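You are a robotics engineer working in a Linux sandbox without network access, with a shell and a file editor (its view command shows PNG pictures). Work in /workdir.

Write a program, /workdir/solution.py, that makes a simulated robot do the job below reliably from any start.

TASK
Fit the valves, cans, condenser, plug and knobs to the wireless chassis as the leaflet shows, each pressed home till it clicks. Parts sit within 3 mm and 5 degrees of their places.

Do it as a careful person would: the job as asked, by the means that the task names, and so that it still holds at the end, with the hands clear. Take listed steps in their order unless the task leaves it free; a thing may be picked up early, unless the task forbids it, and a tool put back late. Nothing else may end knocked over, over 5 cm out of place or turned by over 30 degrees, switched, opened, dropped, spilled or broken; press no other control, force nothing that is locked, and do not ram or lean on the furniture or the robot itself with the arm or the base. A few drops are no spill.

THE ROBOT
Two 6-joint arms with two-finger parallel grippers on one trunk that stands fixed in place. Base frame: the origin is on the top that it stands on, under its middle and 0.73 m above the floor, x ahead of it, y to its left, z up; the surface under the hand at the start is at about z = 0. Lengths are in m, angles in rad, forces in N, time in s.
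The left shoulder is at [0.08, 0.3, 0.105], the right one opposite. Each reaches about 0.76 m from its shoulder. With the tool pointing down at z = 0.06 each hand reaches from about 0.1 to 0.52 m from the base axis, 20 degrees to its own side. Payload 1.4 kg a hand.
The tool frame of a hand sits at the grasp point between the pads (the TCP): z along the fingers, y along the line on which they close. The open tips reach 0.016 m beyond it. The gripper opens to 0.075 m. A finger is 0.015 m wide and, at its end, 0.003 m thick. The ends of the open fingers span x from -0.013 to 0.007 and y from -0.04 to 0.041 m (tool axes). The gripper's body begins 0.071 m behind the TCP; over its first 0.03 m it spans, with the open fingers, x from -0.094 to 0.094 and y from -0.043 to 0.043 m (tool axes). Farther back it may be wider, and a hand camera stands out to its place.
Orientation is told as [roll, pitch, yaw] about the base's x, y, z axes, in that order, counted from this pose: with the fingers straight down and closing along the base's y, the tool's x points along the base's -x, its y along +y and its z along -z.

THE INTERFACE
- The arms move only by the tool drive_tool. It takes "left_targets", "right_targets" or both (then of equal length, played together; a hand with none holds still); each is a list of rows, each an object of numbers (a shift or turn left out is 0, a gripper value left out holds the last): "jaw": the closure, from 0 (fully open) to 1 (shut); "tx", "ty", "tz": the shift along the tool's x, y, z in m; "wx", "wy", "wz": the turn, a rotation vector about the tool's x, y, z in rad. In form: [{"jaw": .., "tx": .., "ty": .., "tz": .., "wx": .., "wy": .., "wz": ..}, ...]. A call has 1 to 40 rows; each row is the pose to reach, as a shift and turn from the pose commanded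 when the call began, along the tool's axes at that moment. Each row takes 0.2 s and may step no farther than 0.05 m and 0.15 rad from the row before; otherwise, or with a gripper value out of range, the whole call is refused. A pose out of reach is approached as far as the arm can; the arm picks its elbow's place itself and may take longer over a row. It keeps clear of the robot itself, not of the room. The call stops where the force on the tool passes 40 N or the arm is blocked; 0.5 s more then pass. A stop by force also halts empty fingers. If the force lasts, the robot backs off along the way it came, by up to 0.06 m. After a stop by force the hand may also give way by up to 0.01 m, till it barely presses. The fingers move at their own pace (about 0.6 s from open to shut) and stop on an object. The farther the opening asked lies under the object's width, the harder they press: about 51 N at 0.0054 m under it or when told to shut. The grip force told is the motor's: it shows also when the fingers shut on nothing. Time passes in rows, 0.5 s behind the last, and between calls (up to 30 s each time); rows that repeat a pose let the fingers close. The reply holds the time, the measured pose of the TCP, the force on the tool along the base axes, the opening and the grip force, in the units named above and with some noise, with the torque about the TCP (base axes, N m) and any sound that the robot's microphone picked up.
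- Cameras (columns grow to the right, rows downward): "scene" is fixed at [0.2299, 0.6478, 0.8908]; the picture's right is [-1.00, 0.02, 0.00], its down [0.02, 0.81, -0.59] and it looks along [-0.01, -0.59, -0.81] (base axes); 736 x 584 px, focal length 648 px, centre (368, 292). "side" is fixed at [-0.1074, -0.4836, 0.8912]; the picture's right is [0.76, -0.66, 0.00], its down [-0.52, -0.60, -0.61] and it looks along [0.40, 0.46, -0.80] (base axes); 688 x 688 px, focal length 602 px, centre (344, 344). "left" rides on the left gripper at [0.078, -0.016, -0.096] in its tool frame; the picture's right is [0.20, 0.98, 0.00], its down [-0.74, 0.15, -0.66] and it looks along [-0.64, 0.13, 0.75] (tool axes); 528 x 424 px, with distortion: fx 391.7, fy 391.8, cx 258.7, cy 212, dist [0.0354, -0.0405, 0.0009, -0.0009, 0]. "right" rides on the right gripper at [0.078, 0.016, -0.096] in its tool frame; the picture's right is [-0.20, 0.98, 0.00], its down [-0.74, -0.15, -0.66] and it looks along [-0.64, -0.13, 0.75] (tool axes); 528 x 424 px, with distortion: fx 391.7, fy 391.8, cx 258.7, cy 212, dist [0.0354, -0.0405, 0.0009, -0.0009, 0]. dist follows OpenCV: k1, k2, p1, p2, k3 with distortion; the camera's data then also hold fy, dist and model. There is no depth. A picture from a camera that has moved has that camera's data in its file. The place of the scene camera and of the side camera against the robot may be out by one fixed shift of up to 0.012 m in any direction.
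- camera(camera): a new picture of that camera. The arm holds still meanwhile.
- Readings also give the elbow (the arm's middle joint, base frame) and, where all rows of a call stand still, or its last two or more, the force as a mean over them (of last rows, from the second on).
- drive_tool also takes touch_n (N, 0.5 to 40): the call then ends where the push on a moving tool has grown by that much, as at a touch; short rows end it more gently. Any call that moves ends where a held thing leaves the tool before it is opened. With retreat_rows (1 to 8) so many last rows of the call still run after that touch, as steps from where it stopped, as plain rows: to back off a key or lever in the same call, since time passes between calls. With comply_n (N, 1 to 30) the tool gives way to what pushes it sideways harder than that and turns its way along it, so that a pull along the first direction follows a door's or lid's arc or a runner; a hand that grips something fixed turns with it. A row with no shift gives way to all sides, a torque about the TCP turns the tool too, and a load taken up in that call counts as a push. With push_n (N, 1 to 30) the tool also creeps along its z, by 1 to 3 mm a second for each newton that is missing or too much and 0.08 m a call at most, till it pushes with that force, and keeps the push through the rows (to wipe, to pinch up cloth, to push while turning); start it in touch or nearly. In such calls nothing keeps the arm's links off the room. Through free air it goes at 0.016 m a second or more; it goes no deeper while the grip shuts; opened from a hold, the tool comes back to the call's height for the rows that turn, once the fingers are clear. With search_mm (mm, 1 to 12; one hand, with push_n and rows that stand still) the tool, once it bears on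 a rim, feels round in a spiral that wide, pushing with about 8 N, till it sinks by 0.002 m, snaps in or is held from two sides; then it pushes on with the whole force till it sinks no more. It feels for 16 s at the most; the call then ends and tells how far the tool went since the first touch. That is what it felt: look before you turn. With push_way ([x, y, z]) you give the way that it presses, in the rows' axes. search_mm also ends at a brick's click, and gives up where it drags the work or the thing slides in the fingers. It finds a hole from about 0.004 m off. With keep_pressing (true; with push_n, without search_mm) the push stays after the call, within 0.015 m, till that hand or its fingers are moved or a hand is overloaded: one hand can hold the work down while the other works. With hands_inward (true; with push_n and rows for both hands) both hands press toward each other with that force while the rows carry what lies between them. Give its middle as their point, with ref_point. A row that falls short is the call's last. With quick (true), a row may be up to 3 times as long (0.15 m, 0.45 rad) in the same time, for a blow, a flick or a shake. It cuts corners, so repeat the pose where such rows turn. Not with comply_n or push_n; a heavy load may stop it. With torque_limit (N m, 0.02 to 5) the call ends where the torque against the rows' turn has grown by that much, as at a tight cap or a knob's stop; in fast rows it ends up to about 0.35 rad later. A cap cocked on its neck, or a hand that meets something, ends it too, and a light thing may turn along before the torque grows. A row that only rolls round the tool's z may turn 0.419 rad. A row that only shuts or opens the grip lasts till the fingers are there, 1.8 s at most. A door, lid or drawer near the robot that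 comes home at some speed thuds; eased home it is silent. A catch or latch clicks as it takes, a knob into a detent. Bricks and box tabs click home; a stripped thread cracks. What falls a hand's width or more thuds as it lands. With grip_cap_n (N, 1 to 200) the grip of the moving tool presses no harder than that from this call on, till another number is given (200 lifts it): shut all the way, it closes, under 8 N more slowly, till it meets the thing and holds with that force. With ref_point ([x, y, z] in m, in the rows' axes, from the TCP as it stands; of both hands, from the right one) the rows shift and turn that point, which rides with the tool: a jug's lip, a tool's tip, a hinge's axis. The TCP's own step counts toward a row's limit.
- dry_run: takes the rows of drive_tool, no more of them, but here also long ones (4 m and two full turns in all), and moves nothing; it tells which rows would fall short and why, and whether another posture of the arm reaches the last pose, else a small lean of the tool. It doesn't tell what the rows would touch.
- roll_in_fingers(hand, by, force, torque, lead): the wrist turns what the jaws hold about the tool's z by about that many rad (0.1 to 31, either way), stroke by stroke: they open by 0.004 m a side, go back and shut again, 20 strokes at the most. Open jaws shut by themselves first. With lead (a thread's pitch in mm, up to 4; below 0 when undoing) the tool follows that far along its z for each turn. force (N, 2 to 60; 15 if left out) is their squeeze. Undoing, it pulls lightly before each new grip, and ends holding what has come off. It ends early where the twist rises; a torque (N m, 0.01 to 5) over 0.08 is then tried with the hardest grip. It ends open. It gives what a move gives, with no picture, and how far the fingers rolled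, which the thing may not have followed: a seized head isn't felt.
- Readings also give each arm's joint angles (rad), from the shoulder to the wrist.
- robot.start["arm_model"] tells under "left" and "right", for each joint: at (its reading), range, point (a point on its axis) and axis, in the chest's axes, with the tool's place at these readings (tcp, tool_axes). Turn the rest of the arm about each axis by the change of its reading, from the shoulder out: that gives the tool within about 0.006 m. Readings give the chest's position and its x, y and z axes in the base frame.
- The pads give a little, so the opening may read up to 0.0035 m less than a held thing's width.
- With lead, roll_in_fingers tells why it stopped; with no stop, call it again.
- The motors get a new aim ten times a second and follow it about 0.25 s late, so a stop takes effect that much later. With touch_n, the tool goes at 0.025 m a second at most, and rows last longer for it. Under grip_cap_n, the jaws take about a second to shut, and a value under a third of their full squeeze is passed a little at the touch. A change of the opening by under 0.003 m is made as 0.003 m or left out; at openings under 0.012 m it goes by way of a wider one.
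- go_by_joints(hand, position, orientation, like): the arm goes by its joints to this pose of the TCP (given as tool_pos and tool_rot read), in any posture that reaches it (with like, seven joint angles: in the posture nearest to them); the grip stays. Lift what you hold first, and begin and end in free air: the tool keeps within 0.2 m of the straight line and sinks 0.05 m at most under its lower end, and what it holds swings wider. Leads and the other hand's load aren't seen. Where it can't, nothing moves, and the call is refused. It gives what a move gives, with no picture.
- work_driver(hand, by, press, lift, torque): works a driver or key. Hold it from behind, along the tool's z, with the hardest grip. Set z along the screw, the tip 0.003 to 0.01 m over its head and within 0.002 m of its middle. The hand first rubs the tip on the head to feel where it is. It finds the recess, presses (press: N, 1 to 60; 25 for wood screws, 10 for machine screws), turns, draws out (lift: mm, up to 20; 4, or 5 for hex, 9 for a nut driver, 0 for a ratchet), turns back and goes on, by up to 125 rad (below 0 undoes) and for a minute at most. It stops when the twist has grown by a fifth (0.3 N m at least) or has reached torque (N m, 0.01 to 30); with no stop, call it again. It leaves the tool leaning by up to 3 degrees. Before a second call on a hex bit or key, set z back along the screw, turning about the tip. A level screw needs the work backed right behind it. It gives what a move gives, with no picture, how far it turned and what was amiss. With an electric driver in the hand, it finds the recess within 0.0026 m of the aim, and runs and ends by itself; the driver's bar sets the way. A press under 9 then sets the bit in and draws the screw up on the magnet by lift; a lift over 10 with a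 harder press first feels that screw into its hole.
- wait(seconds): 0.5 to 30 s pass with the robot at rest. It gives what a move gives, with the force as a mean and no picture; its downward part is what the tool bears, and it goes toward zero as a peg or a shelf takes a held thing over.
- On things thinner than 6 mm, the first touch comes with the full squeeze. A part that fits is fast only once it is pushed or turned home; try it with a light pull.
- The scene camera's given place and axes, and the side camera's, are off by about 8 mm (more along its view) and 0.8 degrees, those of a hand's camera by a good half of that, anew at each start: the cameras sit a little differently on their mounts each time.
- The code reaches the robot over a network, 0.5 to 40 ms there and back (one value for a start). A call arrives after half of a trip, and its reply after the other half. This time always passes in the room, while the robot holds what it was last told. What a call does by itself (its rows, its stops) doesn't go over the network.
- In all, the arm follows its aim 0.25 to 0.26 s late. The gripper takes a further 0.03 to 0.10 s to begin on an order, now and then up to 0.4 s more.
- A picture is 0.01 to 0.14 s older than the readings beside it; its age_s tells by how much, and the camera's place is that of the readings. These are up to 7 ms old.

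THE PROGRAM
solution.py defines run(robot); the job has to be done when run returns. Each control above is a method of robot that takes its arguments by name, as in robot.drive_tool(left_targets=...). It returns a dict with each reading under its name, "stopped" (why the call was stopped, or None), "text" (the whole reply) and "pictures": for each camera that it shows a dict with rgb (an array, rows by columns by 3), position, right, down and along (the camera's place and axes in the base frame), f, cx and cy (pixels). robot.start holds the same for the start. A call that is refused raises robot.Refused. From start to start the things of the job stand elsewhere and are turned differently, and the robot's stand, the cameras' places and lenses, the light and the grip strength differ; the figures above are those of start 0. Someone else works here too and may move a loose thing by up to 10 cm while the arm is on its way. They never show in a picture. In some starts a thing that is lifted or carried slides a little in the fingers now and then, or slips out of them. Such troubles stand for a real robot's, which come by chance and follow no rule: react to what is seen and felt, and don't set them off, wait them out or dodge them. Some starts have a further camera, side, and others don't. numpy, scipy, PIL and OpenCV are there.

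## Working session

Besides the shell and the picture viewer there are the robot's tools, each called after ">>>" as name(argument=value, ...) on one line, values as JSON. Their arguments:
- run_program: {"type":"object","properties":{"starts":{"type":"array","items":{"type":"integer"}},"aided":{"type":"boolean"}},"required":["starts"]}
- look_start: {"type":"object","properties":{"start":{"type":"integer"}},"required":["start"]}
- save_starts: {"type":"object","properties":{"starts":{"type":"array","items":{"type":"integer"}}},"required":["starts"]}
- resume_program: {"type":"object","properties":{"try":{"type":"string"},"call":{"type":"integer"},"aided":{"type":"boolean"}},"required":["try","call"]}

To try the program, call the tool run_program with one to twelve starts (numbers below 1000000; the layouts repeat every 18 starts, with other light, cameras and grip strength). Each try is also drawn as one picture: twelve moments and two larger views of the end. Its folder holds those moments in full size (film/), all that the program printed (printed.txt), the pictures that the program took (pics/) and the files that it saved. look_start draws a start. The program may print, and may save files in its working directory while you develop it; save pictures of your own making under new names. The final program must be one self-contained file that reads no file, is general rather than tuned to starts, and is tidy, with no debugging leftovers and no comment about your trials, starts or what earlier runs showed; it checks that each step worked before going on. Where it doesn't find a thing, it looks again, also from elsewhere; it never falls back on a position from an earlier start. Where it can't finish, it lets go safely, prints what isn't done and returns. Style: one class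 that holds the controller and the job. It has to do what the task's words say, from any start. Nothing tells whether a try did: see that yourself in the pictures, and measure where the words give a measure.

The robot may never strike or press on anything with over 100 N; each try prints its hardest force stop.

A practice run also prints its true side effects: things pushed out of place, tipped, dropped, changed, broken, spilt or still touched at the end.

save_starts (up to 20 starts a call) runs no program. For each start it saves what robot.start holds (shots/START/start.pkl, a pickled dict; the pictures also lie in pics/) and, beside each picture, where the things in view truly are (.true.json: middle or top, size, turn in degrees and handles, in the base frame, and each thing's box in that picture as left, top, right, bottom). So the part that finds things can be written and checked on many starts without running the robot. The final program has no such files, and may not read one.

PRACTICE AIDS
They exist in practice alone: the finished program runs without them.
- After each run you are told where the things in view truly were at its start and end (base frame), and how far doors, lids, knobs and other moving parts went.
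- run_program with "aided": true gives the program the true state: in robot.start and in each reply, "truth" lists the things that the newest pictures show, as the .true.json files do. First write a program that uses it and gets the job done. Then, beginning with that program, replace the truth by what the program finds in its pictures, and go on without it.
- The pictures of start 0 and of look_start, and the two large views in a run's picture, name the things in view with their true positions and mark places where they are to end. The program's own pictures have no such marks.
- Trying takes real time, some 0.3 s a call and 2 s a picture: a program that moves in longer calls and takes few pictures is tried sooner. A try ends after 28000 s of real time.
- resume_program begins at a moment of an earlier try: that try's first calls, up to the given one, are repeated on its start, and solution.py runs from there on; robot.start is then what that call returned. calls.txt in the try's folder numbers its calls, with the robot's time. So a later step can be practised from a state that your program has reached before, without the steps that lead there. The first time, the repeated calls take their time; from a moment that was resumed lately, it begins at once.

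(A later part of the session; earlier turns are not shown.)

View /workdir/tmp/m0.png

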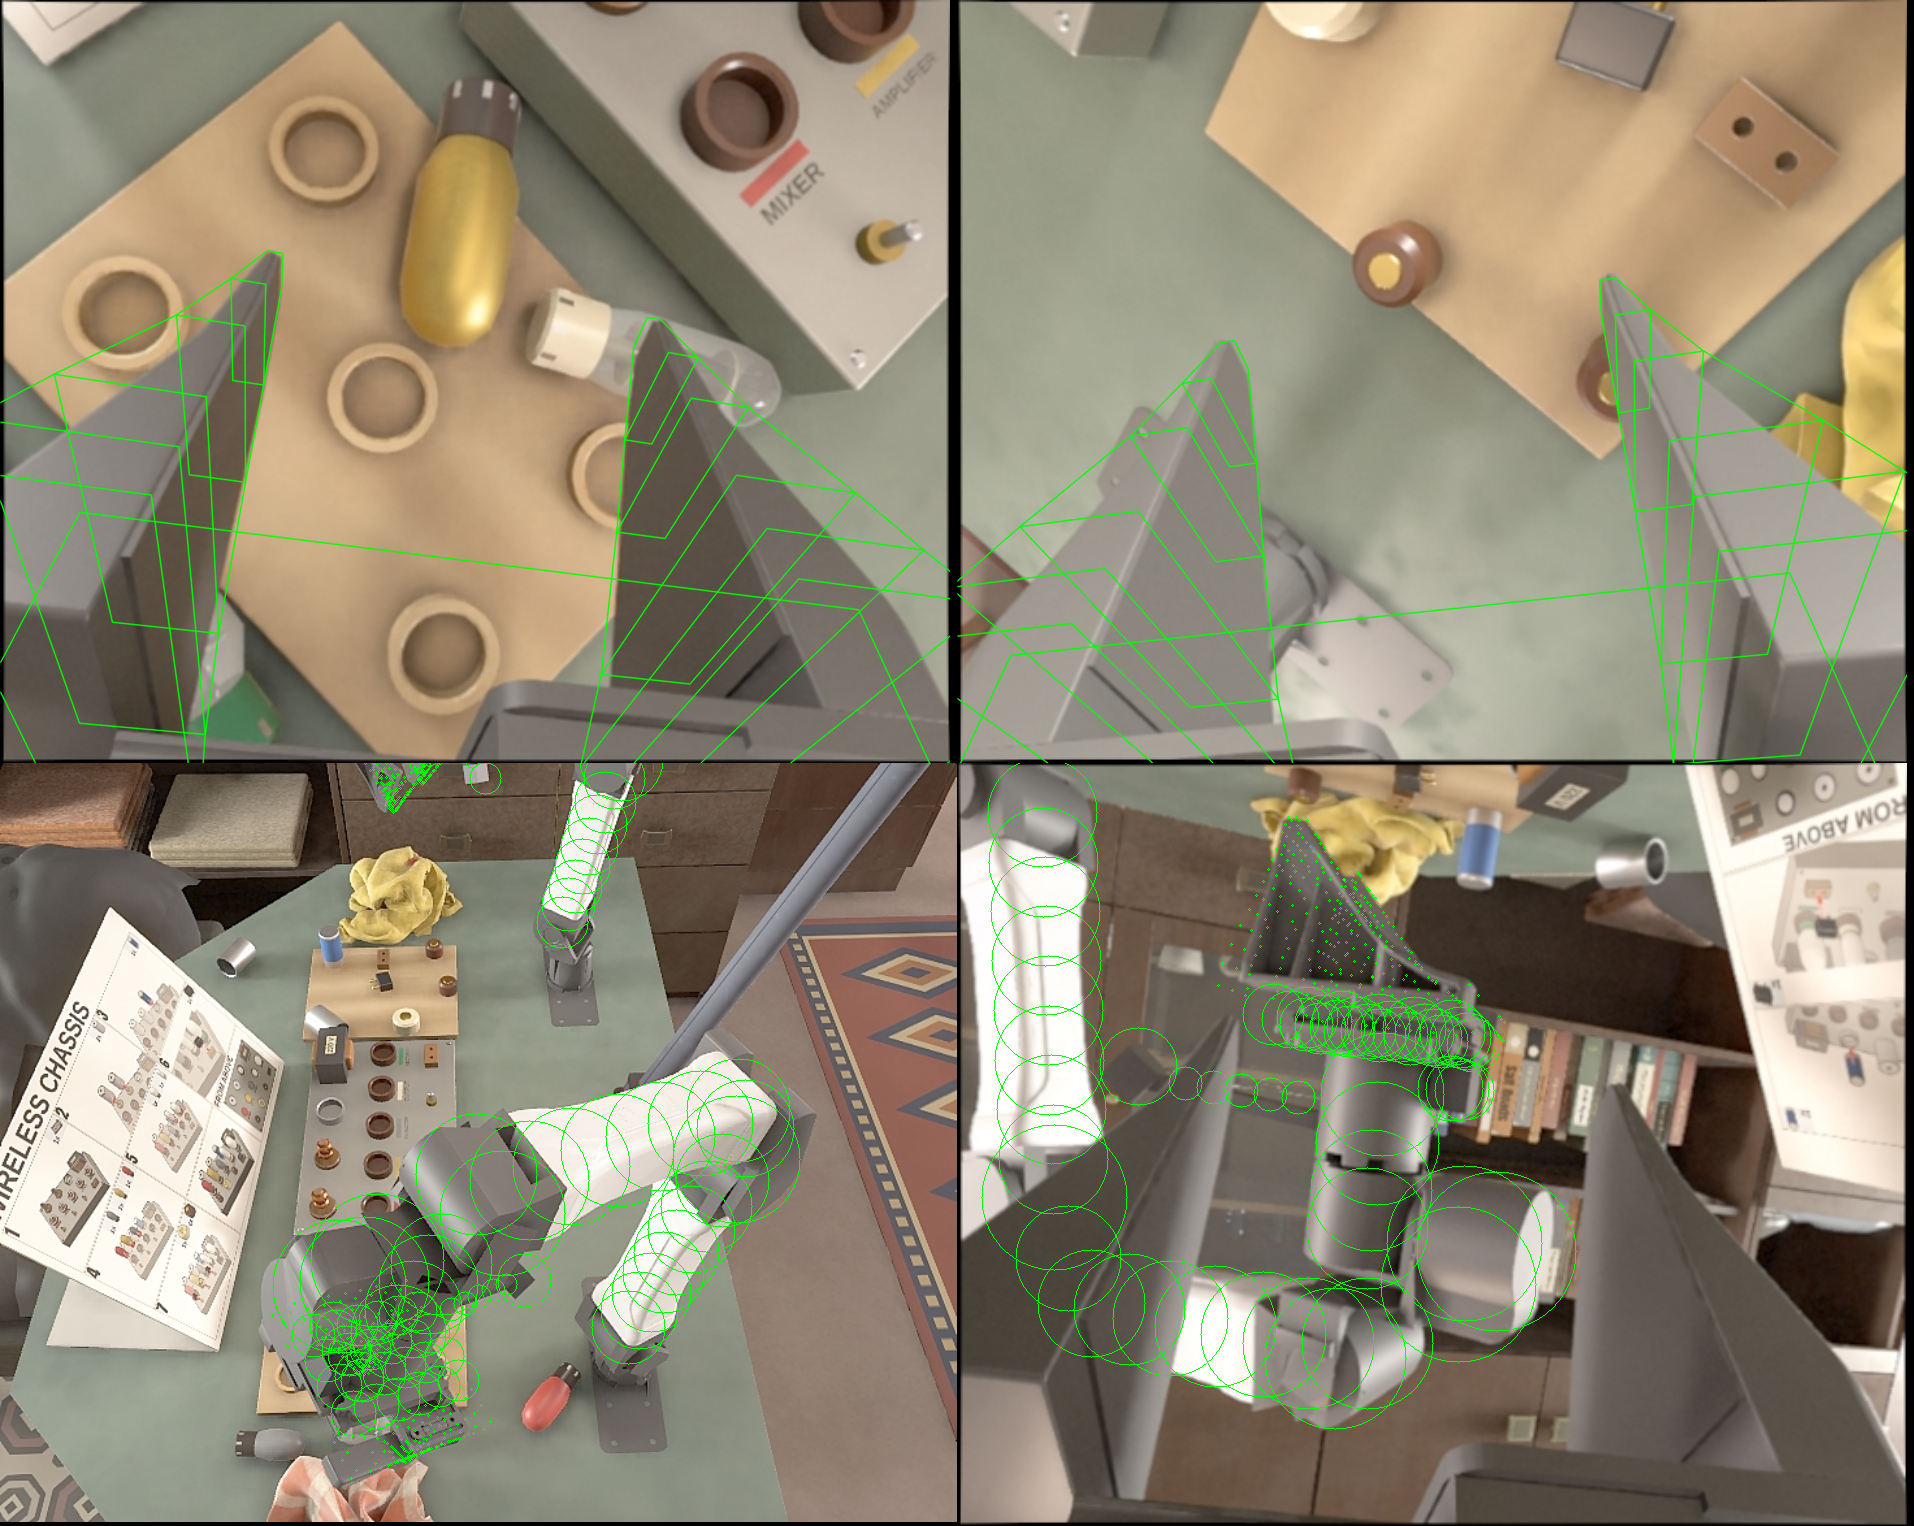

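```bash
cd /workdir && ls -la && cat src/a_base.py
```

```text
total 72
drwxr-xr-x  8 agent agent 4096 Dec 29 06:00 .
drwxr-xr-x 22 root  root  4096 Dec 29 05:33 ..
-rw-r--r--  1 agent agent 1078 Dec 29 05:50 devlib.py
-rw-r--r--  1 agent agent 2261 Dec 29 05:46 kin.py
-rw-r--r--  1 agent agent 1348 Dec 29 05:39 kin0.py
drwxr-xr-x  2 agent agent 4096 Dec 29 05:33 pics
-rw-r--r--  1 agent agent 2200 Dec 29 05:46 rec.py
drwxr-xr-x  7 agent agent 4096 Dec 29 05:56 runs
drwxr-xr-x 20 agent agent 4096 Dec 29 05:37 shots
-rw-r--r--  1 agent agent 6033 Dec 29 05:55 solution.py
drwxr-xr-x  2 agent agent 4096 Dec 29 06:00 src
drwxr-xr-x  3 agent agent 4096 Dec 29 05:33 start0
drwxr-xr-x  2 agent agent 4096 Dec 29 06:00 tmp
-rw-r--r--  1 agent agent  720 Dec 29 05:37 tools_m.py
-rw-r--r--  1 agent agent 4845 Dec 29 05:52 vis0.py
"""Fits the cans, condenser, valves, plug and knobs to the wireless chassis, in the leaflet's order.

The chassis is a known shape, so each hand camera is calibrated on it, together with its arm. Parts
are found by colour and outline in several views. A lying part is passed from one hand to the other
to bring it upright. It is lined up with its place by eye, and pressed till it clicks.
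"""
import itertools
from types import SimpleNamespace as Record

import cv2
import numpy as np
from scipy.optimize import least_squares
from scipy.sparse.csgraph import dijkstra
from scipy.spatial import ConvexHull, cKDTree
from scipy.spatial.distance import cdist
from scipy.spatial.transform import Rotation

MM = 0.001
SIDES = {"left": 1, "right": -1}
OTHER = {"left": "right", "right": "left"}


# ---- Poses are 4 x 4 matrices; these helpers take whole arrays of them ----

def shift(x=0.0, y=0.0, z=0.0):
    offset = np.stack(np.broadcast_arrays(x, y, z), -1)
    pose = np.tile(np.eye(4), offset.shape[:-1] + (1, 1))
    pose[..., :3, 3] = offset
    return pose


def turn(axis, angle):
    i, j = {"x": (1, 2), "y": (2, 0), "z": (0, 1)}[axis]
    pose = np.tile(np.eye(4), np.shape(angle) + (1, 1))
    pose[..., i, i] = pose[..., j, j] = np.cos(angle)
    pose[..., j, i] = np.sin(angle)
    pose[..., i, j] = -np.sin(angle)
    return pose


def inverse(pose):
    result = np.zeros_like(pose)
    result[..., :3, :3] = np.swapaxes(pose[..., :3, :3], -1, -2)
    result[..., :3, 3:] = -result[..., :3, :3] @ pose[..., :3, 3:]
    result[..., 3, 3] = 1
    return result


def place(pose, points):
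    return points @ np.swapaxes(pose[..., :3, :3], -1, -2) + pose[..., None, :3, 3]


def from_vector(vector):
    """The pose given by a shift and a rotation vector."""
    pose = shift(*np.moveaxis(vector[..., :3], -1, 0))
    pose[..., :3, :3] = Rotation.from_rotvec(vector[..., 3:]).as_matrix()
    return pose


def to_vector(pose):
    return np.concatenate([pose[..., :3, 3], Rotation.from_matrix(pose[..., :3, :3]).as_rotvec()], -1)


def grid(*axes):
    return [values.ravel() for values in np.meshgrid(*axes, indexing="ij")]


def norm(vectors):
    return np.linalg.norm(vectors, axis=-1)


def circle_of(count):
    return np.arange(count) * 2 * np.pi / count


# ---- The arms. Joints: swing, shoulder, elbow, wrist pitch, wrist yaw, roll ----

DOWN = turn("y", np.pi)
UPPER_ARM, FOREARM, FOREARM_BEND, WRIST_LINK = 0.264, 0.25224, 0.24017, 0.0741
SHOULDER = np.array([0.02, 0.105])
WRIST_TO_TCP = shift(0.044, 0, 0.1662)
JOINT_LOW = np.array([-2.4, -1.53, 0.035, -1.536, -1.536, -2.059])
JOINT_HIGH = np.array([2.4, 2.059, 3.054, 1.536, 1.536, 2.059])
FRICTION = np.array([8, 16, 15, 20, 16, 12]) * 1e-3      # rad by which a joint stops short
PLAY = np.array([3, 0.3, 0.5, 1, 1.3, 1.4]) * 1e-3       # rad by which a link trails its motor
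STIFFNESS = np.array([80, 80, 80, 10, 10, 10.0])         # N m / rad


def arm_base(hand):
    return shift(0.06, 0.3 * SIDES[hand], 0)


def arm_frames(joints):
    """Frames of the upper arm, forearm, wrist link and tool, counted from the arm's base."""
    swing, shoulder, elbow, pitch, yaw, roll = np.moveaxis(joints, -1, 0)
    upper = turn("z", swing) @ shift(SHOULDER[0], 0, SHOULDER[1]) @ turn("y", shoulder)
    fore = upper @ shift(z=UPPER_ARM) @ turn("y", elbow - FOREARM_BEND)
    wrist = fore @ shift(z=FOREARM) @ turn("y", pitch + FOREARM_BEND) @ shift(z=WRIST_LINK)
    return upper, fore, wrist, wrist @ turn("x", -yaw) @ turn("z", roll) @ WRIST_TO_TCP


def solve_joints(tool):
    """Joints for a tool pose counted from the arm's base, and their distance from any limit."""
    wrist = tool @ inverse(WRIST_TO_TCP)
    swing = np.arctan2(wrist[..., 1, 3], wrist[..., 0, 3])
    wrist = turn("z", -swing) @ wrist
    yaw = np.arcsin(np.clip(wrist[..., 1, 2], -1, 1))
    lean = np.pi + np.arctan2(-wrist[..., 0, 2], -wrist[..., 2, 2])
    rolled = turn("x", yaw) @ turn("y", -lean) @ wrist
    out = wrist[..., 0, 3] - WRIST_LINK * np.sin(lean) - SHOULDER[0]
    up = wrist[..., 2, 3] - WRIST_LINK * np.cos(lean) - SHOULDER[1]
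    stretch = (out ** 2 + up ** 2 - UPPER_ARM ** 2 - FOREARM ** 2) / (2 * UPPER_ARM * FOREARM)
    bend = np.arccos(np.clip(stretch, -1, 1))
    shoulder = np.arctan2(out, up) - np.arctan2(FOREARM * np.sin(bend), UPPER_ARM + FOREARM * np.cos(bend))
    elbow = bend + FOREARM_BEND
    joints = np.stack([swing, shoulder, elbow, lean - shoulder - elbow, yaw,
                       np.arctan2(rolled[..., 1, 0], rolled[..., 0, 0])], -1)
    margin = np.minimum(joints - JOINT_LOW, JOINT_HIGH - joints).min(-1)
    return joints, np.minimum(margin, (bend - 0.35) / 2)


def jacobian(joints):
    """How the tool shifts and turns with each joint, in the base's axes."""
    tool, moved = arm_frames(joints)[3], arm_frames(joints + 1e-5 * np.eye(6))[3]
    return np.c_[moved[:, :3, 3] - tool[:3, 3], to_vector(moved @ inverse(tool))[:, 3:]].T / 1e-5


# ---- Shapes: convex pieces, each of one colour, and edges drawn on them. Sizes are given in mm ----

def turned(profile, at=(0, 0), sides=32):
    """The corners of a piece of revolution, from its (radius, height) pairs."""
    angle = circle_of(sides)
    return MM * np.vstack([np.c_[at[0] + radius * np.cos(angle), at[1] + radius * np.sin(angle),
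                                 np.full(sides, height)] for radius, height in profile])


def block(xs, ys, zs):
    return MM * np.array(list(itertools.product(xs, ys, zs)), float)


def ring_edge(radius, height, at=(0, 0), count=40):
    """Points on an edge, each with the edge's direction."""
    angle = circle_of(count)
    return np.c_[turned([(radius, height)], at, count), -np.sin(angle), np.cos(angle), np.zeros(count)]


def loop_edge(corners, spacing):
    edges, corners = [], np.array(corners, float)
    for start, end in zip(corners, np.roll(corners, -1, 0)):
        count = max(2, round(norm(end - start) / spacing))
        along = (np.arange(count)[:, None] + 0.8) / (count + 0.6)
        edges.append(np.c_[MM * (start + along * (end - start)), np.tile((end - start) / norm(end - start), (count, 1))])
    return np.vstack(edges)


def flat_edge(xs, ys, height, spacing):
    return loop_edge([(xs[i], ys[j], height) for i, j in ((0, 0), (1, 0), (1, 1), (0, 1))], spacing)


def faces_of(corners):
    """The planes that bound a convex piece; many-sided ones are thinned out."""
    planes = ConvexHull(corners[::2] if len(corners) > 100 else corners).equations
    return planes[np.unique(np.round(planes * [20, 20, 20, 1000]), axis=0, return_index=True)[1]]


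def make_shape(pieces, edges=(), slab=None, **facts):
    """A slab is a large piece under the others, whose outline is among the edges."""
    outlined = [corners for _, corners in pieces]
    solids = outlined + ([] if slab is None else [slab])
    return Record(colours=[colour for colour, _ in pieces], outlined=outlined, solids=solids,
                  faces=[faces_of(corners) for corners in solids],
                  edges=np.vstack(edges) if len(edges) else np.zeros((0, 6)), **facts)


def valve_shape(radius, length, base, bulb):
    dome = [(radius * np.cos(angle), length - radius * (1 - np.sin(angle))) for angle in np.radians([0, 40, 72, 89])]
    return make_shape([(base, turned([(11.7, 0), (12.6, 1), (12.6, 20)])),
                       (bulb, turned([(12, 20), (radius, 33.5)] + dome))],
                      length=length * MM, radius=radius * MM, round=True,
                      bands=MM * np.array([(2, 20, 25.2), (33, length - radius + 2, 2 * radius)]))


def knob_shape(radius, cap, colour):
    return make_shape([(colour, turned([(radius - 1, 0), (radius, 15.5), (radius - 3, 19)]))],
                      [ring_edge(cap, 19.4, count=24)],
                      length=20 * MM, radius=radius * MM, round=True, bands=MM * np.array([(1, 17, 2 * radius)]))


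def chassis_shape():
    pieces = [("black", block((75.3, 139.7), (46.6, 81.4), (40, 80))),
              ("copper", block((91.5, 123.5), (39, 89), (48, 72))),
              ("copper", block((98.2, 131.8), (-72.8, -55.2), (40, 50.7))),
              ("steel", turned([(18.7, 40), (18.7, 50.7)], (25, 63)))]
    edges = [flat_edge((-149.4, 149.4), (-94.6, 94.6), 40, 4.5), ring_edge(15.3, 50.7, (25, 63)),
             flat_edge((92.2, 122.8), (57.7, 70.3), 80, 2.5),
             ring_edge(1.9, 50.7, (107.5, -64), 8), ring_edge(1.9, 50.7, (122.5, -64), 8)]
    for x in (-120, -60, 0, 60, 120):
        pieces.append(("brown", turned([(17.5, 40), (17.5, 50.9)], (x, 0))))
        edges += [ring_edge(13.1, 50.9, (x, 0)), flat_edge((x - 15, x + 15), (-26, -20), 40, 2.5)]
    for x in (-115, -45):
        pieces += [("copper", turned([(15.9, 40), (15.9, 44.4)], (x, 63))),
                   ("copper", turned([(6.5, 44.4), (6.5, 75.4)], (x, 63), 16))]
        pieces += [("copper", turned([(7, z - 2.5), (9, z), (7, z + 2.5)], (x, 63), 16)) for z in (56.6, 70.6)]
    for x in (-110, -35, 40):
        pieces += [("gold", turned([(6.9, 40), (6.9, 45.8)], (x, -64), 16)),
                   ("steel", turned([(2.9, 45.8), (2.9, 57)], (x, -64), 12))]
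    return make_shape(pieces, edges, block((-150, 150), (-95, 95), (0, 40)))


def valve_board_shape():
    holders = [(-42, -75), (42, -75), (0, 0), (-42, 75), (42, 75)]
    return make_shape([("wood", turned([(18, 10), (18, 19)], at)) for at in holders],
                      [flat_edge((-80, 80), (-110, 110), 10, 4.5)] + [ring_edge(14, 19, at) for at in holders],
                      block((-80, 80), (-110, 110), (0, 10)), holders=MM * np.array(holders))


def knob_board_shape():
    return make_shape([("copper", block((43.2, 76.8), (-8.8, 8.8), (10, 20.7)))],
                      [flat_edge((-95, 95), (-110, 110), 10, 4.5)], block((-95, 95), (-110, 110), (0, 10)))


def leaflet_shape():
    sheet = [(-220, 0, 2), (220, 0, 2), (220, 150, 262), (-220, 150, 262)]
    stand = MM * np.array(sheet + [(x, y, 0) for x in (-220, 220) for y in (0, 160)], float)
    return make_shape([], [loop_edge(sheet, 6)], stand)


CHASSIS, VALVE_BOARD, KNOB_BOARD, LEAFLET = chassis_shape(), valve_board_shape(), knob_board_shape(), leaflet_shape()

# bands: (from height, to height, width) where the fingers can hold a part.
SHAPES = {
    "can": make_shape([("steel", turned([(19, 0), (19, 50), (17, 52)]))],
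                      [ring_edge(16.5, 0), ring_edge(17, 52), ring_edge(4, 52, count=10)],
                      length=52 * MM, radius=19 * MM, round=True, bands=MM * np.array([(1, 50, 38)])),
    "condenser": make_shape([("steel", turned([(14, 0), (15, 1), (15, 12)])),
                             ("blue", turned([(15.1, 12), (15.1, 55)])),
                             ("steel", turned([(15, 55), (15, 58), (13, 60)]))], [ring_edge(13, 60)],
                            length=60 * MM, radius=15 * MM, round=True, bands=MM * np.array([(2, 58, 30)])),
    "red valve": valve_shape(16, 78, "black", "red"),
    "gold valve": valve_shape(17, 86, "black", "gold"),
    "grey valve": valve_shape(15, 68, "black", "steel"),
    "slim glass valve": valve_shape(14.5, 88, "cream", "glass"),
    "fat glass valve": valve_shape(20, 80, "green", "glass"),
    "plug": make_shape([("black", block((-7, 7), (-14, 14), (10, 30)))]
                       + [("gold", turned([(1.2, 0), (1.9, 1.5), (1.9, 10)], (0, y), 12)) for y in (-7.5, 7.5)],
                       length=30 * MM, radius=7 * MM, round=False, bands=MM * np.array([(11, 29, 28)])),
    "brown knob": knob_shape(13.5, 6, "brown"),
    "cream knob": knob_shape(19, 8.5, "cream"),
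}

# The leaflet's steps: the part, where its foot ends on the chassis, and the height of its foot
# where it enters that place and where it clears it.
STEPS = [
    ("can", (-115, 63, 40), 45, 76), ("can", (-45, 63, 40), 45, 76),
    ("condenser", (25, 63, 40), 51, 51),
    ("red valve", (-120, 0, 43), 51, 51), ("gold valve", (-60, 0, 43), 51, 51), ("grey valve", (0, 0, 43), 51, 51),
    ("slim glass valve", (60, 0, 43), 51, 51), ("fat glass valve", (120, 0, 43), 51, 51),
    ("plug", (115, -64, 41), 51, 51),
    ("brown knob", (-110, -64, 46), 58, 58), ("cream knob", (-35, -64, 46), 58, 58),
    ("brown knob", (40, -64, 46), 58, 58),
]

# ---- The gripper, in the tool's frame ----

FULL_OPENING = 0.075
FINGERTIP = 0.016
# Sections of a finger: (z, back x, front x, thickness).
FINGER = [(15.5, -4, 4, 3), (0, -17, 7, 6), (-15, -29, 9, 10.5), (-36, -48, 13, 19), (-47, -66, 15, 23),
          (-56, -93, 17, 26), (-68, -94, 18, 26)]
PALM = block((-94, 18), (-43, 43), (-86, -60))


def finger_pieces(opening):
    return [MM * np.array([(x, side * (opening / MM / 2 + y), z) for z, back, front, thick in pair
                           for x in (back, front) for y in (0, thick)])
            for side in (-1, 1) for pair in zip(FINGER, FINGER[1:])]


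def finger_points(opening, fine):
    """Points over the outside of both fingers, closer together toward the tips."""
    heights = ([15.5, 12, 8, 4, 0, -5, -10, -16, -23, -30, -38, -47, -56, -66] if fine
               else [15.5, 0, -18, -38, -56])
    table, points = np.array(FINGER[::-1]), []
    for z in heights:
        back, front, thick = (np.interp(z, table[:, 0], table[:, column]) for column in (1, 2, 3))
        xs = np.linspace(back, front, 2 + int((front - back) / ((8 if z > -12 else 14) if fine else 30)))
        section = [(x, y) for x in xs for y in (0, thick)] + [(x, thick / 2) for x in (back, front) if thick > 12]
        points += [(x, side * (opening / MM / 2 + y), z) for x, y in section for side in (-1, 1)]
    return MM * np.c_[points, np.zeros(len(points))]


def palm_balls(hand):
    """Balls (x, y, z, radius) that fill the palm, its motors and the camera on its rod."""
    aside = -17 * SIDES[hand]
    balls = [(x, y, -73, 15) for x in np.linspace(-82, 6, 6) for y in np.linspace(-31, 31, 4)]
    balls += [(-44, 0, z, 32) for z in (-105, -130, -155, -175)] + [(-82, y, -98, 16) for y in (-20, 0, 20)]
    balls += [(x, aside * (x + 20) / 105, -112, 9) for x in (0, 15, 30, 45, 60)] + [(86, aside, -106, 21)]
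    return MM * np.array(balls, float)


# Balls that fill the upper arm, forearm and wrist link, in their own frames.
LINK_BALLS = [MM * np.array(balls, float) for balls in (
    [(0, 0, z, 38) for z in range(0, 240, 34)] + [(0, 0, 264, 50)],
    [(x, 0, z, 36) for x, z in ((-35, 25), (-55, 55), (-45, 90), (-36, 125), (-26, 160), (-16, 195), (-8, 225))]
    + [(0, y, 252, 36) for y in (-15, 15)],
    [(-x, 0, z, 38) for x, z in ((55, -5), (72, -5), (55, -25))])]
```

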